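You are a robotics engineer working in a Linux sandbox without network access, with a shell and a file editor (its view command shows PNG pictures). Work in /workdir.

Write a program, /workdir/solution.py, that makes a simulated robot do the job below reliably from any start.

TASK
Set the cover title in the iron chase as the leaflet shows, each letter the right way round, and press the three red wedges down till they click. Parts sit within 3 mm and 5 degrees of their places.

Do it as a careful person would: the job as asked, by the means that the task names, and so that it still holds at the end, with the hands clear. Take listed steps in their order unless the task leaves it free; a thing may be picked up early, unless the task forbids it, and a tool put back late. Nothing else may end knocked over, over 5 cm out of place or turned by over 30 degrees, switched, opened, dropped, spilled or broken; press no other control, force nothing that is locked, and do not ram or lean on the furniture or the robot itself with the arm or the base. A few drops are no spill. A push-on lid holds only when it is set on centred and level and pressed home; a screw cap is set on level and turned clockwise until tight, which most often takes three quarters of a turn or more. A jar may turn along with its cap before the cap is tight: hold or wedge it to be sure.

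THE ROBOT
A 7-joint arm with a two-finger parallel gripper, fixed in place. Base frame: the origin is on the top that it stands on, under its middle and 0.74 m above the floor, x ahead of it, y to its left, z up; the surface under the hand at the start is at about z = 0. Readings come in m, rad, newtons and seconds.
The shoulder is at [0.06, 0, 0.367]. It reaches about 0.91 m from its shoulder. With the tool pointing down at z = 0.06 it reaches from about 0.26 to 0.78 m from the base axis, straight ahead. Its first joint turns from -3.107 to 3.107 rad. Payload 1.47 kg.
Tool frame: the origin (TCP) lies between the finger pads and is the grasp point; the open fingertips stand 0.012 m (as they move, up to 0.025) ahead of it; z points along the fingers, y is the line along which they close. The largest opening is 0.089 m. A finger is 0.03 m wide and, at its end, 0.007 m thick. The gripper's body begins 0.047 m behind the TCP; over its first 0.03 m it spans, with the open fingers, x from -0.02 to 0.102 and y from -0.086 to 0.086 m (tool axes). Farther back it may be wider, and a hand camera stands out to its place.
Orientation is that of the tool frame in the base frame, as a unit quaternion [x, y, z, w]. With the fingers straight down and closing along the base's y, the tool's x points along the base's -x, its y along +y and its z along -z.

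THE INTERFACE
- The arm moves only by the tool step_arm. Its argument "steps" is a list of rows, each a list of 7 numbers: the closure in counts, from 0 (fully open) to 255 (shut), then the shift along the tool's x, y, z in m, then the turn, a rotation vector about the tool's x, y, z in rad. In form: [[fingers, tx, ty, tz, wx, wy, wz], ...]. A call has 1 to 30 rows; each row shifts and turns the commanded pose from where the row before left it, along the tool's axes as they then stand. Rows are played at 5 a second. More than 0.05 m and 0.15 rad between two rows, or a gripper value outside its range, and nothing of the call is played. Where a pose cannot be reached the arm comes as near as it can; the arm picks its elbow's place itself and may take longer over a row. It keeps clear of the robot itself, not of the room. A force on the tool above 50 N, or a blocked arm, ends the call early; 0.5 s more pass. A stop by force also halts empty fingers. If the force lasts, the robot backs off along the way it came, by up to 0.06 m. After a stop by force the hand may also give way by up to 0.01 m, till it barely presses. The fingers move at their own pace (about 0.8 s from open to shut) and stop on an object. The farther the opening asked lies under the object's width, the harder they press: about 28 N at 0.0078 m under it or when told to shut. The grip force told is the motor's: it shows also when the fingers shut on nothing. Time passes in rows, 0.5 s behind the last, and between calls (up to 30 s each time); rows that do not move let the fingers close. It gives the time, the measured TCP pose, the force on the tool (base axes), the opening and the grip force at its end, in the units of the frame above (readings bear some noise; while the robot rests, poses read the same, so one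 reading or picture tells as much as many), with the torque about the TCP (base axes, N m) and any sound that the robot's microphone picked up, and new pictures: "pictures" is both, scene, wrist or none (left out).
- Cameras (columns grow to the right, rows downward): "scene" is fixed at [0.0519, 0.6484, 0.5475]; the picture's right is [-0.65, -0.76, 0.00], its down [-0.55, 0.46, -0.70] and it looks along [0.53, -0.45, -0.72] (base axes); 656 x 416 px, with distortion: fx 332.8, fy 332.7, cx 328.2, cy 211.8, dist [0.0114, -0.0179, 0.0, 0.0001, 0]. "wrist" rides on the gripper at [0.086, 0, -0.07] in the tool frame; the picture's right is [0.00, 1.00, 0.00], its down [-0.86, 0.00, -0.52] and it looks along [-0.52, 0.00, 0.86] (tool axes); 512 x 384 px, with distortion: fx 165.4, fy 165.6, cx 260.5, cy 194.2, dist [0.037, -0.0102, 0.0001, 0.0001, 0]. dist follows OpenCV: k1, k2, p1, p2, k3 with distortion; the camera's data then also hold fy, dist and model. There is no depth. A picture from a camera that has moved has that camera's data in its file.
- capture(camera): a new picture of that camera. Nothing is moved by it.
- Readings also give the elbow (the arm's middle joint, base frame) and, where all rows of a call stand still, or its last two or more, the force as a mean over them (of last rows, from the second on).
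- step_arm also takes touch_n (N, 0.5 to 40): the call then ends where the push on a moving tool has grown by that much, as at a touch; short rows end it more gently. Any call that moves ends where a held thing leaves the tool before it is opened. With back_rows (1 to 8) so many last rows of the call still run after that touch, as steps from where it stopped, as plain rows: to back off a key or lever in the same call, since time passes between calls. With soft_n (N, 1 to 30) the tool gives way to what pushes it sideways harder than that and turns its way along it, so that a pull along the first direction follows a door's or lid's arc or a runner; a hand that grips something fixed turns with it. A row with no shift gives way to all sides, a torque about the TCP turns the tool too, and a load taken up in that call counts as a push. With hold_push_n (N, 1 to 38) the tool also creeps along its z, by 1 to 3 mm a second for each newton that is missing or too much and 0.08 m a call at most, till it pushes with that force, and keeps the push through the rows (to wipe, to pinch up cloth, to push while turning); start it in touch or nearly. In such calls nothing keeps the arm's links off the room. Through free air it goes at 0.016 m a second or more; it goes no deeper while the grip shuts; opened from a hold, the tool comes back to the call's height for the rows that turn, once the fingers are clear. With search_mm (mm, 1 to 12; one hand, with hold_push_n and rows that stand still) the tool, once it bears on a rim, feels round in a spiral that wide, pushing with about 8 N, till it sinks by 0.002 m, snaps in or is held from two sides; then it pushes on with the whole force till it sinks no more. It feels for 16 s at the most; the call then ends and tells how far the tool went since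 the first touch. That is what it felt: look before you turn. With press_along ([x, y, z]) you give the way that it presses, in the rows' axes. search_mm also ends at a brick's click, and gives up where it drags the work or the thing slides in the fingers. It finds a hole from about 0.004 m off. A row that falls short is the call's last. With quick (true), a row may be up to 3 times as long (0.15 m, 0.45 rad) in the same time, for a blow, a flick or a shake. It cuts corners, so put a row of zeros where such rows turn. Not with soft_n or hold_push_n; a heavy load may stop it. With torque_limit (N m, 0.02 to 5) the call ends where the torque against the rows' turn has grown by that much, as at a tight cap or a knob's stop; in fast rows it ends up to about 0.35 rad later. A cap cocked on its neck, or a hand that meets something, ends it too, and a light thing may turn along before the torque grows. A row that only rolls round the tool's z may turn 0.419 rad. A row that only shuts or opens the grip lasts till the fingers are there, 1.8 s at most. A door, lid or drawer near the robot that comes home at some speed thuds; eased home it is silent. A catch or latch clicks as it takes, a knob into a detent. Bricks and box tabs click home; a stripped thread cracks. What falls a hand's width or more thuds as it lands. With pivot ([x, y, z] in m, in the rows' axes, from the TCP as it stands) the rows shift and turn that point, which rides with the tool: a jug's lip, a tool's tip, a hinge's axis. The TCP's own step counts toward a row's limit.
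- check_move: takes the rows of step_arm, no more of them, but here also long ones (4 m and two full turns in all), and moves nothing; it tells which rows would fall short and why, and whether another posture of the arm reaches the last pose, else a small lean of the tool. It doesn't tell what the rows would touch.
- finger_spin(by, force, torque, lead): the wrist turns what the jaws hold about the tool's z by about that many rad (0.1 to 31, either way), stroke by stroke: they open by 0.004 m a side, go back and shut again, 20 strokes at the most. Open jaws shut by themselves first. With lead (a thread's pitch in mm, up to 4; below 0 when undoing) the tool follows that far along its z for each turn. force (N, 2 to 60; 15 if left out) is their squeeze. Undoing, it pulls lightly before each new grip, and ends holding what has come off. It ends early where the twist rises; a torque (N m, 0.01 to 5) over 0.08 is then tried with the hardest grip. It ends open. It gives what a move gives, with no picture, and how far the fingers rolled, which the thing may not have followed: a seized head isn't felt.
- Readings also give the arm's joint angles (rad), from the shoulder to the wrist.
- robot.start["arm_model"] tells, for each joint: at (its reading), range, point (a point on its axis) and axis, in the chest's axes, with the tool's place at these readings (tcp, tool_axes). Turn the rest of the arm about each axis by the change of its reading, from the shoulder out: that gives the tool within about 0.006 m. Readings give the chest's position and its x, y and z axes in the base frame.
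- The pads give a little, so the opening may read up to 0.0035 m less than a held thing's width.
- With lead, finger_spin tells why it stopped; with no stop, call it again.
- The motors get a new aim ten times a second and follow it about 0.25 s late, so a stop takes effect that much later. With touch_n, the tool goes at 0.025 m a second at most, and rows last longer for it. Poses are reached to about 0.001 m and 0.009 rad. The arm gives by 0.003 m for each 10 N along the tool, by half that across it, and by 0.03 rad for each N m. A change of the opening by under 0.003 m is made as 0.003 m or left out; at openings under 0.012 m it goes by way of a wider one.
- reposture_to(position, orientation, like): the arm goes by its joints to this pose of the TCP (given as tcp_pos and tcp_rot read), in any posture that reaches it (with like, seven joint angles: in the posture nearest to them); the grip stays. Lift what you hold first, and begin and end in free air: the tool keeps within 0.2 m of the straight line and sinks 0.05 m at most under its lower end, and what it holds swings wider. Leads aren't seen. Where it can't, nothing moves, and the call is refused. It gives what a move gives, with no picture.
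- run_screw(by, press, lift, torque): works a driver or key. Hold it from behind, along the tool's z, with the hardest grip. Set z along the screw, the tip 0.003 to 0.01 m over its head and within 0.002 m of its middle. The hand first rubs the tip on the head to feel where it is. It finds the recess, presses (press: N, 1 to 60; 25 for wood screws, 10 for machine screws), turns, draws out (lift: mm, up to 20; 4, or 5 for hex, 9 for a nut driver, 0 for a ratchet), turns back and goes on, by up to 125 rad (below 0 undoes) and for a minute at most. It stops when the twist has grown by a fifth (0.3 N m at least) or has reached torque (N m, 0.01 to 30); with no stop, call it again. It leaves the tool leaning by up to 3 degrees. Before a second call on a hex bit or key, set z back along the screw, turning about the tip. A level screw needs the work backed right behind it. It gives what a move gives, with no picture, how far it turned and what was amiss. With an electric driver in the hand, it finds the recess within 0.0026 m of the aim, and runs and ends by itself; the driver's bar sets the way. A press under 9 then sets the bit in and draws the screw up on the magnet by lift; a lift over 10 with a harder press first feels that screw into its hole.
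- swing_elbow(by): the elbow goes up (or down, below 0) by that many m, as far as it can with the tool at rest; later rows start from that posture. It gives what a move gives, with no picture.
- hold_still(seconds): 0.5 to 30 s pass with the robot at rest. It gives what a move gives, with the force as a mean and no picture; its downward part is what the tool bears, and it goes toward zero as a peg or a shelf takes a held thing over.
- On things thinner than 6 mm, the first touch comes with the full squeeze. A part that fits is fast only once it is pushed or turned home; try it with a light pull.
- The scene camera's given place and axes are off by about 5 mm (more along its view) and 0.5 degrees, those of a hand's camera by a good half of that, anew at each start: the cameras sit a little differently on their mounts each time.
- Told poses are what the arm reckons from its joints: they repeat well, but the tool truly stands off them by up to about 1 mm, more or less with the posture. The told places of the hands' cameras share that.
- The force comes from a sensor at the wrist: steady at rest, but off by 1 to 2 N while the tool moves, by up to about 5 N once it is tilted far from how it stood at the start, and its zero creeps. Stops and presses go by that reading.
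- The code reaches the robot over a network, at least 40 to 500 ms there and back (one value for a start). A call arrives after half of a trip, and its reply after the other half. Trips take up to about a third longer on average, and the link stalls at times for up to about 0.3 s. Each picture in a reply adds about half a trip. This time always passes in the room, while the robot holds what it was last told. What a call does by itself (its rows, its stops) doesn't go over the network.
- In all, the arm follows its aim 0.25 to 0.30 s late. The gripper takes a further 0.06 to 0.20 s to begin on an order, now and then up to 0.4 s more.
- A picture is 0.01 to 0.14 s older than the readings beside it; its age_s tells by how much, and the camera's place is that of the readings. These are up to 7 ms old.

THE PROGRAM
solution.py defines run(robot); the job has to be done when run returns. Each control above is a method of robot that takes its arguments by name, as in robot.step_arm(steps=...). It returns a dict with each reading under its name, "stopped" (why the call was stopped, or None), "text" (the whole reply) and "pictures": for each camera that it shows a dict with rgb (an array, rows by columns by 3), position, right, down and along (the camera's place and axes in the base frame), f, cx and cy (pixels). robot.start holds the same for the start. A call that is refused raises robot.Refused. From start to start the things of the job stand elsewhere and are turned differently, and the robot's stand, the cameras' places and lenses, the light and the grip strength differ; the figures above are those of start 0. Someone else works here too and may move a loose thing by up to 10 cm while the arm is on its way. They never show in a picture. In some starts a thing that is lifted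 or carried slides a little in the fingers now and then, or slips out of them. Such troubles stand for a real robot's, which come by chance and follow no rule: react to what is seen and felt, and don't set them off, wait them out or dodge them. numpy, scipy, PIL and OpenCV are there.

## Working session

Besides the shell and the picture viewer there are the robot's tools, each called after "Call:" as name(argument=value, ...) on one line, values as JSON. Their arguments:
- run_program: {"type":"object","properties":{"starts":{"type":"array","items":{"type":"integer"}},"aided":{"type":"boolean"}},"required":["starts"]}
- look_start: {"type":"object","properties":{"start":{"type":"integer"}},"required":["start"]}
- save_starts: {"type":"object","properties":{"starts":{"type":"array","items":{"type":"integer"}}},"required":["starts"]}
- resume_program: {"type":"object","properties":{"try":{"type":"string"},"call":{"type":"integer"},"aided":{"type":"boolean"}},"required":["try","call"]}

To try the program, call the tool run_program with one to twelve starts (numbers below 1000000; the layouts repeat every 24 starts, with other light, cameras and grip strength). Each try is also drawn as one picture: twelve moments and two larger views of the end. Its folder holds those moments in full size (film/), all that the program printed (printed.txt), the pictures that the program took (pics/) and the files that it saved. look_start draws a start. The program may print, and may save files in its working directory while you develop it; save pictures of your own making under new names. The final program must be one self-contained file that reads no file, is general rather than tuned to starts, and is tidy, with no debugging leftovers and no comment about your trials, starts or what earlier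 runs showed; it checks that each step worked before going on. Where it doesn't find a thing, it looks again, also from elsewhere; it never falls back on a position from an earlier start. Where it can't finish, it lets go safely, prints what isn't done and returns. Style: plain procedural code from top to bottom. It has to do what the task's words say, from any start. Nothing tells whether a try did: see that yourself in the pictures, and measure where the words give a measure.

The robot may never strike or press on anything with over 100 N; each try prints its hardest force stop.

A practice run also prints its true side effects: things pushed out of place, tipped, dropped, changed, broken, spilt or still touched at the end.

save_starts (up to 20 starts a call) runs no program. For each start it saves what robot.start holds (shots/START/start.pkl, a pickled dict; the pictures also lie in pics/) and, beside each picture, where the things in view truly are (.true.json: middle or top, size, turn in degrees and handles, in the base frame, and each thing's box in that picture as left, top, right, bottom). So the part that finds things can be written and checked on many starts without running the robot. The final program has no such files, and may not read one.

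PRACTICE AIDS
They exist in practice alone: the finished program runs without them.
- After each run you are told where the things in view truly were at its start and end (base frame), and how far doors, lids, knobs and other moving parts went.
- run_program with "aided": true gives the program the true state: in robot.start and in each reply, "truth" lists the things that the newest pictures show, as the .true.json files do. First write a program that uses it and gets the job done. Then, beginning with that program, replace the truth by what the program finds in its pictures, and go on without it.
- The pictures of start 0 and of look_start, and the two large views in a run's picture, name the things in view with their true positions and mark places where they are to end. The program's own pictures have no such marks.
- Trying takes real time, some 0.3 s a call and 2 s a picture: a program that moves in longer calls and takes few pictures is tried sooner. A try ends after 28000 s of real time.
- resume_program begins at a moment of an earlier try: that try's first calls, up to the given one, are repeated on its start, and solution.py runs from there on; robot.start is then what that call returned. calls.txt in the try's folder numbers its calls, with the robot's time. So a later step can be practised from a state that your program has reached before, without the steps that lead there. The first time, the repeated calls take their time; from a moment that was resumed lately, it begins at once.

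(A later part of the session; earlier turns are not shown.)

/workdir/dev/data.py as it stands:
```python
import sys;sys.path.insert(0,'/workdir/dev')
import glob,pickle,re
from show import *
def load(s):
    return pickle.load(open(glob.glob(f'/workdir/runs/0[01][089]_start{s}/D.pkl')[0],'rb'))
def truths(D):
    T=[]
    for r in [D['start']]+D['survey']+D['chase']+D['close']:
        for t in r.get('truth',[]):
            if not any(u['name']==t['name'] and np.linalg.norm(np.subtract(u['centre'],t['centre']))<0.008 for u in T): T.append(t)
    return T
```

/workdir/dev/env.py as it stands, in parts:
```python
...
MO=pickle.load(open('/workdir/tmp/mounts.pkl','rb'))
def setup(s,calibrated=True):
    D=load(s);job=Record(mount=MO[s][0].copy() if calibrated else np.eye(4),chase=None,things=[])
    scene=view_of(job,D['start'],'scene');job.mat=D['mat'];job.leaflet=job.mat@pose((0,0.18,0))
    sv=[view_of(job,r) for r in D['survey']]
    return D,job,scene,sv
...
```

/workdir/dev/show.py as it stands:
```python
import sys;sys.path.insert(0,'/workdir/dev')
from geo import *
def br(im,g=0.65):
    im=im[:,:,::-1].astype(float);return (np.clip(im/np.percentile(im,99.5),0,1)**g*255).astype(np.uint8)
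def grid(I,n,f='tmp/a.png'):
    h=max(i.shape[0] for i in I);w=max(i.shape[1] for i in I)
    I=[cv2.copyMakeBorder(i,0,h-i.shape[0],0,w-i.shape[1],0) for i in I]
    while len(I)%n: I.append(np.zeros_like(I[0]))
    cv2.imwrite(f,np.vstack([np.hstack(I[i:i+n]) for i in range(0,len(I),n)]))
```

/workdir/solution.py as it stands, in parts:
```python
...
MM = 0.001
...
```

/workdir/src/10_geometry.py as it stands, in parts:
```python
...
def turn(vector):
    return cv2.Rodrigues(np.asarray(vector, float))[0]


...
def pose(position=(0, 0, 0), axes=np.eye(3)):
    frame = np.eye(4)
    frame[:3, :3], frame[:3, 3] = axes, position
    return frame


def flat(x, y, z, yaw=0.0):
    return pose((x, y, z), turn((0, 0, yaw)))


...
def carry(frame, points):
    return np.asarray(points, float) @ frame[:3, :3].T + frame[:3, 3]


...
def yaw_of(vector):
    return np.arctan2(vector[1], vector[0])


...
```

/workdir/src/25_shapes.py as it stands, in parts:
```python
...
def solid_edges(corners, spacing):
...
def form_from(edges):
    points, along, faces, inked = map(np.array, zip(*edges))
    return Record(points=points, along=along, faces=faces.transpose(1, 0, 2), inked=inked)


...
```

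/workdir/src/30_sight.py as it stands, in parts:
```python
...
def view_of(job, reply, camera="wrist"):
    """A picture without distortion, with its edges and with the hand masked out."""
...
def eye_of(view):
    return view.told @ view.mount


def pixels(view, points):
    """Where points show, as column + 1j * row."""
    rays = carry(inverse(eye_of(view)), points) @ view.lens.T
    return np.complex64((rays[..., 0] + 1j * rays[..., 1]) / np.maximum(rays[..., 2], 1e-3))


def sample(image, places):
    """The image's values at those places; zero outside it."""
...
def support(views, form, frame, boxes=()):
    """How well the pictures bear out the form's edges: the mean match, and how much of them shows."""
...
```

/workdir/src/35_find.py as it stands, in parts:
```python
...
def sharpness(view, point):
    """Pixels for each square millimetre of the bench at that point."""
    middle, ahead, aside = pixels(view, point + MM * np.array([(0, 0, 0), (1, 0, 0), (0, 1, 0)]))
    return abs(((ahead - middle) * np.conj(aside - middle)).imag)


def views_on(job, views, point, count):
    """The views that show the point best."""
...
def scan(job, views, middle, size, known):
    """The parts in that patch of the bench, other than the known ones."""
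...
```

View /workdir/tmp/a.png

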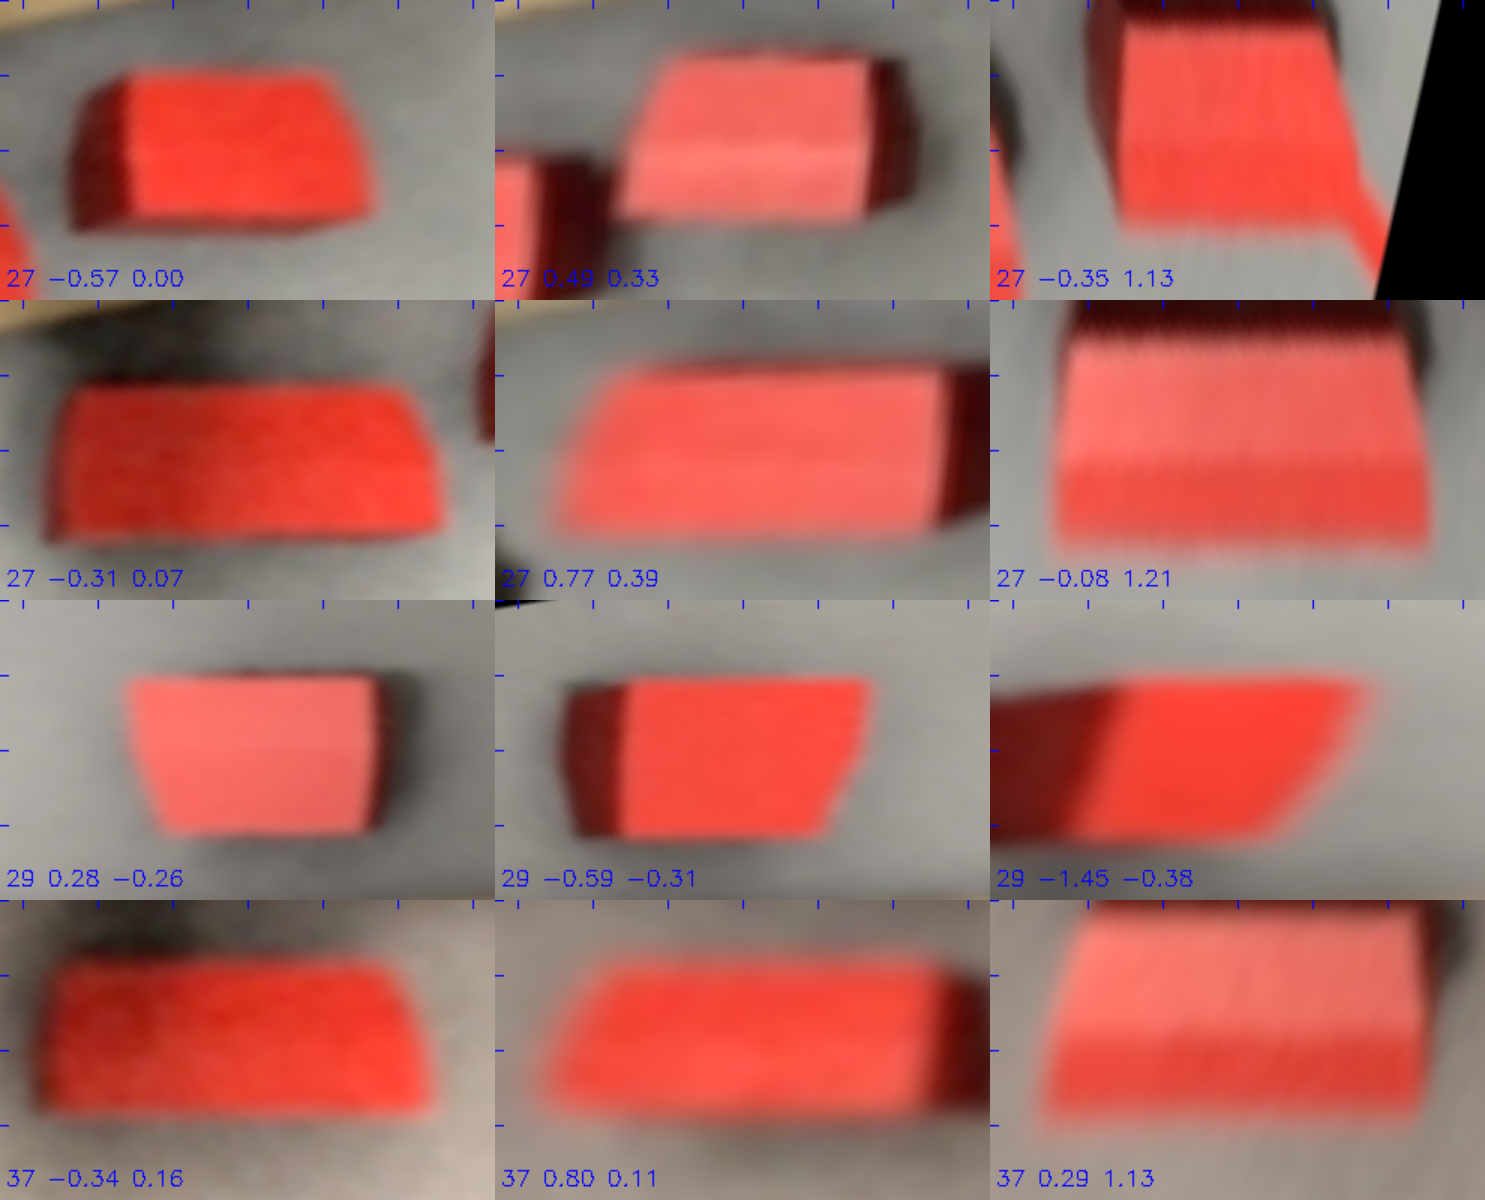

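```bash
cd /workdir && cat > tmp/t8.py <<'E'
import sys;sys.path.insert(0,'dev')
from env import *
S=pickle.load(open('tmp/scan.pkl','rb'));items=[]
def form(p,kind):
    L=p[0] if kind=='short wedge' else p[1];W,H,s,tx,ty,sx,sy=p[2:]
    c=[(a*(L/2-dx),b*(W/2-dy),z) for dx,dy,z in ((0,0,H/2),(sx,sy,H/2-s),(tx,ty,-H/2)) for a in (1,-1) for b in (1,-1)]
    e=solid_edges(np.array(c)*MM,0.002)
    return form_from([x for x in e if x[2][0]@x[2][1]<0.9 or True])
p=np.array([31,49,18.6,20.5,9.5,2.5,2.5,0,0])
def loose(f): return np.zeros(6),np.array([1e4]*3+[10]*3)
for s in range(24,48):
    D,job,scene,sv=setup(s);job.mat,job.leaflet,job.tint,job.chase,T=S[s]
    sv+=[view_of(job,r) for r in D['chase']+D['close']]
    for t in T:
        if t.kind in WEDGES:
            vs=views_on(job,sv,t.frame[:3,3],5)
            if t.frame[2,3]<0.0135:
                opts=[]
                for sg in (0,np.pi):
                    f=flat(*t.frame[:2,3],0.009,yaw_of(t.frame[:3,0])+sg)@pose(axes=turn((np.radians(78),0,0)))
                    f=fit(vs,form(p,t.kind),f,loose);opts.append((support(vs,form(p,t.kind),f)[0],sg,f))
                m,sg,f=max(opts,key=lambda o:o[0]);print(s,t.kind,[round(o[0],2) for o in opts],np.degrees(np.arccos(f[2,2])).round(1),f[2,3])
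                items.append([t.kind,vs,f,4])
            elif sharpness(vs[0],t.frame[:3,3])>0.9: items.append([t.kind,vs,t.frame,1])
print(len(items))
def total(p,keep=False):
    F={k:form(p,k) for k in WEDGES};tot=0
    for it in items:
        k,vs,f,w=it;f=fit(vs,F[k],f,loose,spreads=(0.6,));tot+=w*support(vs,F[k],f)[0]
        if keep: it[2]=f
    return tot/sum(i[3] for i in items)
for rnd in range(3):
    total(p,True);total(p,True)
    for i in range(9):
        d=0.5 if i!=4 else 1.2;e=np.eye(9)[i]*d;a,b,c=total(p-e),total(p),total(p+e)
        p[i]+=d*np.clip((c-a)/(2*max(2*b-a-c,1e-4)),-1.5,1.5)
    print(p,round(b,3),flush=True)
print([(round(np.degrees(np.arccos(i[2][2,2])),1),round(i[2][2,3]*1e3,1)) for i in items])
E
export OMP_NUM_THREADS=1 OPENBLAS_NUM_THREADS=1; timeout 560 python tmp/t8.py
```

```text
27 short wedge [np.float32(0.68), np.float32(0.58)] 77.1 0.009392778225045218
27 long wedge [np.float32(0.71), np.float32(0.64)] 78.5 0.009069996214302567
29 short wedge [np.float32(0.53), np.float32(0.61)] 73.8 0.009592144502770072
37 long wedge [np.float32(0.67), np.float32(0.56)] 75.6 0.008605371457426514
40
[31.18 49.31 17.85 19.75  7.97  2.7   3.13  0.75 -0.05] 0.763
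[31.29 49.31 17.41 19.    7.81  2.66  3.19  0.98 -0.15] 0.766
[31.19 49.   17.   18.73  7.79  2.65  3.03  0.71 -0.14] 0.768
[(np.float64(2.5), np.float64(15.9)), (np.float64(2.9), np.float64(16.8)), (np.float64(4.5), np.float64(15.9)), (np.float64(1.1), np.float64(16.2)), (np.float64(0.4), np.float64(16.0)), (np.float64(3.2), np.float64(17.2)), (np.float64(77.6), np.float64(9.0)), (np.float64(78.6), np.float64(8.7)), (np.float64(0.7), np.float64(16.0)), (np.float64(1.1), np.float64(16.2)), (np.float64(9.2), np.float64(15.3)), (np.float64(1.4), np.float64(16.4)), (np.float64(78.8), np.float64(9.7)), (np.float64(3.2), np.float64(15.8)), (np.float64(1.7), np.float64(17.5)), (np.float64(15.4), np.float64(13.7)), (np.float64(0.9), np.float64(16.2)), (np.float64(1.8), np.float64(16.4)), (np.float64(1.0), np.float64(16.2)), (np.float64(2.1), np.float64(16.3)), (np.float64(15.5), np.float64(13.7)), (np.float64(2.6), np.float64(16.7)), (np.float64(5.0), np.float64(17.5)), (np.float64(2.3), np.float64(16.5)), (np.float64(9.9), np.float64(14.8)), (np.float64(0.4), np.float64(16.1)), (np.float64(75.5), np.float64(8.0)), (np.float64(1.3), np.float64(16.8)), (np.float64(4.4), np.float64(17.3)), (np.float64(0.4), np.float64(16.1)), (np.float64(2.7), np.float64(15.6)), (np.float64(2.3), np.float64(16.9)), (np.float64(6.1), np.float64(16.4)), (np.float64(0.6), np.float64(16.4)), (np.float64(1.5), np.float64(16.5)), (np.float64(1.2), np.float64(16.1)), (np.float64(0.5), np.float64(15.9)), (np.float64(1.0), np.float64(16.5)), (np.float64(0.1), np.float64(15.3)), (np.float64(2.3), np.float64(15.5))]
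```

```bash
cd /workdir && printf 'def run(robot):\n    return\n' > solution.py
```

```text
(no output)
```

Call:
run_program(starts=[27])

```text
start 27: the program ran to its end; ended at 0 s after 0 calls; force stops 0; side effects: none; picture: runs/011_start27/film.png
truly, at the start (base frame, m): iron chase middle [0.286, 0.302, 0.014], turned -89.0 degrees; letter n block middle [0.347, 0.469, 0.018], turned 98.0 degrees; letter e block middle [0.479, 0.562, 0.015], turned -69.0 degrees; letter d block middle [0.319, 0.545, 0.018], turned -143.0 degrees; letter r block middle [0.261, 0.506, 0.018], turned -81.0 degrees; letter a block middle [0.154, 0.749, 0.018], turned 17.0 degrees; letter g block middle [0.244, 0.446, 0.018], turned 83.0 degrees; flower block middle [0.34, 0.183, 0.018], turned 102.0 degrees; letter y block middle [0.252, 0.742, 0.018], turned -41.0 degrees; letter r block middle [0.199, 0.485, 0.018], turned 106.0 degrees; letter a block middle [0.447, 0.374, 0.018], turned -179.0 degrees; letter i block middle [0.377, 0.712, 0.018], turned -47.0 degrees; letter d block middle [0.217, 0.672, 0.018], turned -44.0 degrees; flower block middle [0.166, 0.358, 0.018], turned -90.0 degrees; long bar middle [0.416, 0.148, 0.015], turned 70.0 degrees; long bar middle [0.396, 0.034, 0.015], turned -20.0 degrees
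truly, at the end (base frame, m): iron chase middle [0.286, 0.302, 0.014], turned -89.0 degrees; letter n block middle [0.347, 0.469, 0.018], turned 98.0 degrees; letter e block middle [0.479, 0.562, 0.015], turned -69.0 degrees; letter d block middle [0.319, 0.545, 0.018], turned -143.0 degrees; letter r block middle [0.261, 0.506, 0.018], turned -81.0 degrees; letter a block middle [0.154, 0.749, 0.018], turned 17.0 degrees; letter g block middle [0.244, 0.446, 0.018], turned 83.0 degrees; flower block middle [0.34, 0.183, 0.018], turned 102.0 degrees; letter y block middle [0.252, 0.742, 0.018], turned -41.0 degrees; letter r block middle [0.199, 0.485, 0.018], turned 106.0 degrees; letter a block middle [0.447, 0.374, 0.018], turned -179.0 degrees; letter i block middle [0.377, 0.712, 0.018], turned -47.0 degrees; letter d block middle [0.217, 0.672, 0.018], turned -44.0 degrees; flower block middle [0.166, 0.358, 0.018], turned -90.0 degrees; long bar middle [0.416, 0.148, 0.015], turned 70.0 degrees; long bar middle [0.396, 0.034, 0.015], turned -20.0 degrees
```

```bash
cd /workdir
cat > tmp/t9.py <<'E'
import sys;sys.path.insert(0,'dev')
from env import *
res=0.125*MM
U,W=np.meshgrid((np.arange(1600)-799.5)*res,-(np.arange(1240)-619.5)*res)
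tot=0;wt=0
for s in range(24,48):
    D,job,scene,sv=setup(s);f=MO[s][1]
    G=carry(f,np.stack([U,W,0*U+0.0075],-1))
    for r in D['chase']:
        v=view_of(job,r);pl=pixels(v,G);d=eye_of(v)[:3,3]-G
        w=np.float32(sample(v.free,pl)*(d[...,2]/np.linalg.norm(d,axis=-1))**30);tot=tot+w[...,None]*sample(v.rgb,pl);wt=wt+w
im=br(tot/(wt[...,None]+1e-12),0.7)
for x in range(-90,91,10): cv2.line(im,(800+x*8,1000),(800+x*8,1015),(255,0,0));cv2.putText(im,str(x),(790+x*8,995),0,0.4,(255,0,0))
for y in range(-70,71,10): cv2.line(im,(1350,620-y*8),(1365,620-y*8),(255,0,0));cv2.putText(im,str(y),(1320,624-y*8),0,0.4,(255,0,0))
cv2.imwrite('tmp/a.png',im)
E
python tmp/t9.py
```

```text
(no output)
```

View /workdir/tmp/a.png

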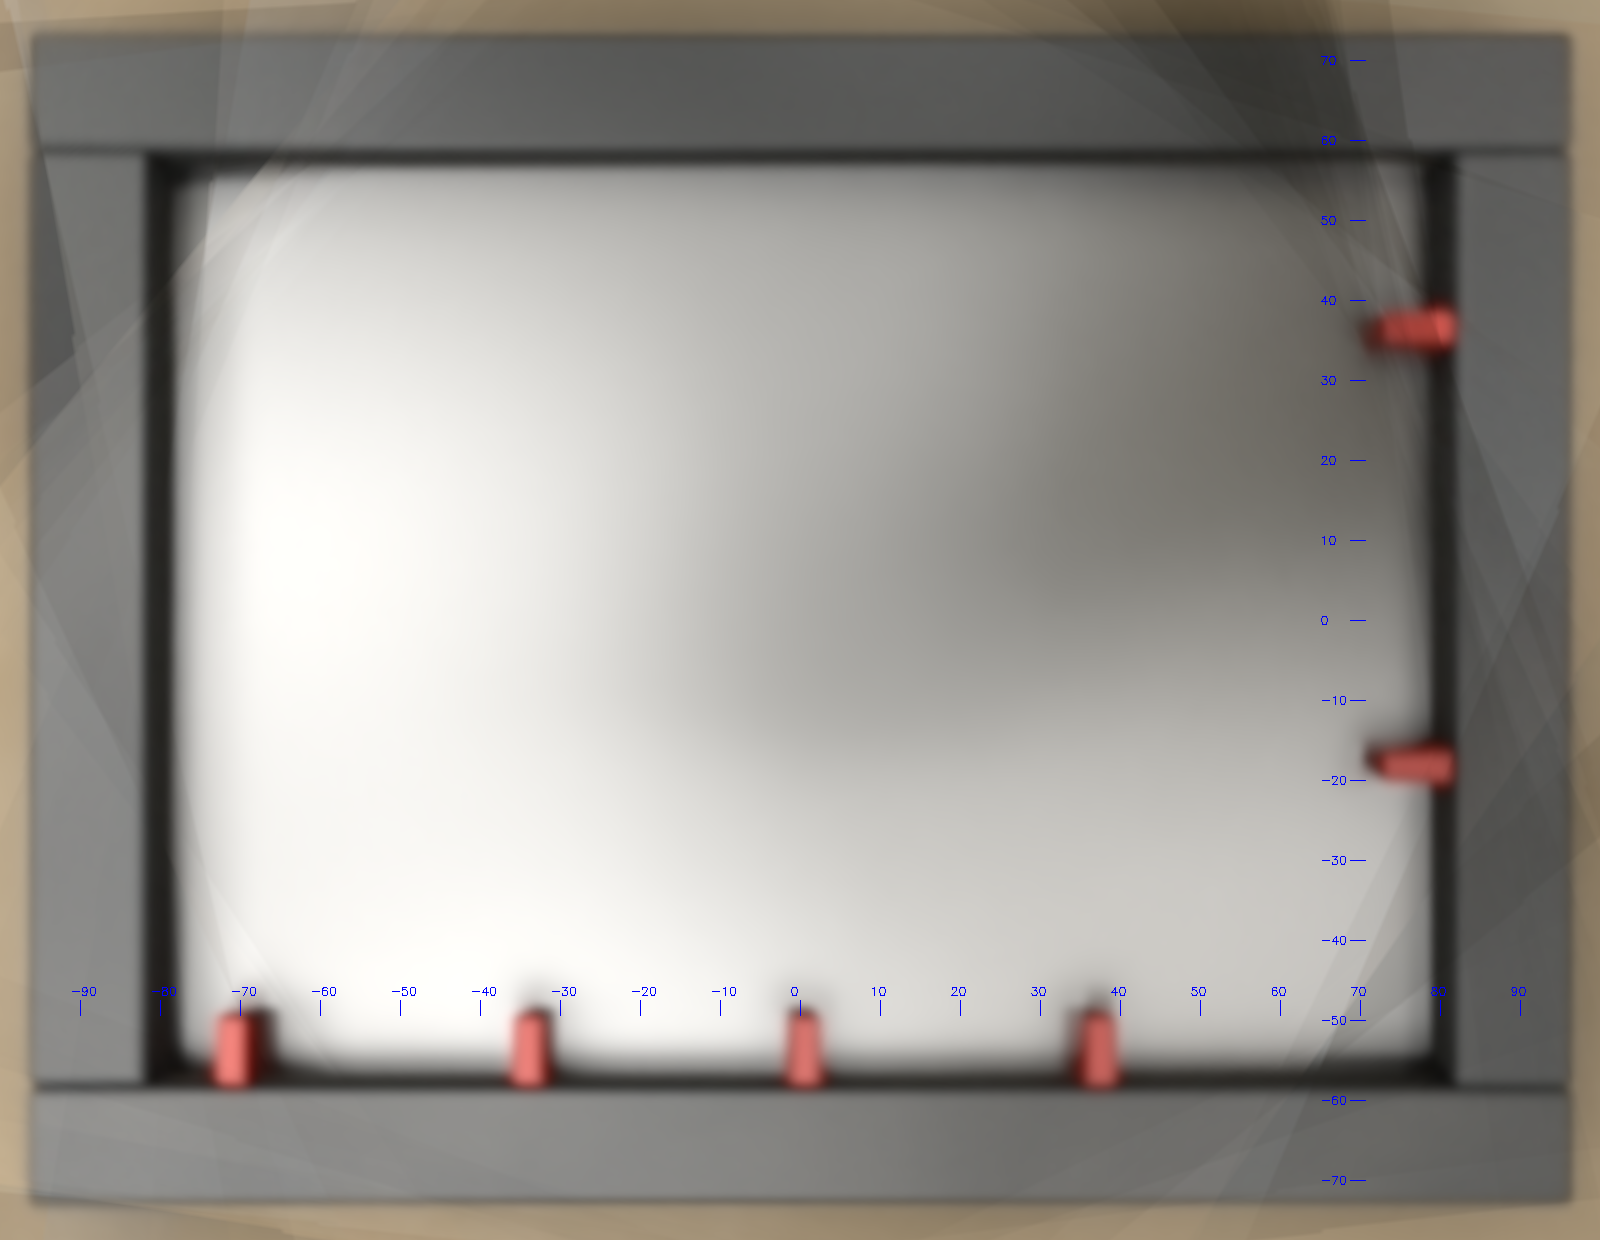

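```bash
cd /workdir && ls src dev tmp runs && wc -l src/*.py
```

```text
dev:
build.py
collect.py
data.py
env.py
exp_lib.py
explore_lib.py
geo.py
kin.py
leaf.py
leaf2.py
mat.py
mont.py
show.py

runs:
002_start1
004_start8
005_start8
006_start8
007_start8
008_start24
008_start40
009_start25
009_start26
009_start27
009_start28
009_start29
009_start30
009_start31
009_start32
009_start33
009_start34
009_start35
010_start36
010_start37
010_start38
010_start39
010_start41
010_start42
010_start43
010_start44
010_start45
010_start46
010_start47
011_start27

src:
00_head.py
10_geometry.py
20_arm.py
25_shapes.py
30_sight.py
35_find.py

tmp:
a.png
acc.pkl
av.pkl
b.png
c.png
c.py
cal.py
cal2.py
g.py
g2.py
m.py
m0.png
m1.png
m2.png
m3.png
mounts.pkl
scan.pkl
t1.py
t2.py
t3.py
t4.py
t5.py
t6.py
t7.py
t8.py
t9.py
   78 src/00_head.py
   82 src/10_geometry.py
  228 src/20_arm.py
  101 src/25_shapes.py
  198 src/30_sight.py
  261 src/35_find.py
  948 total
```

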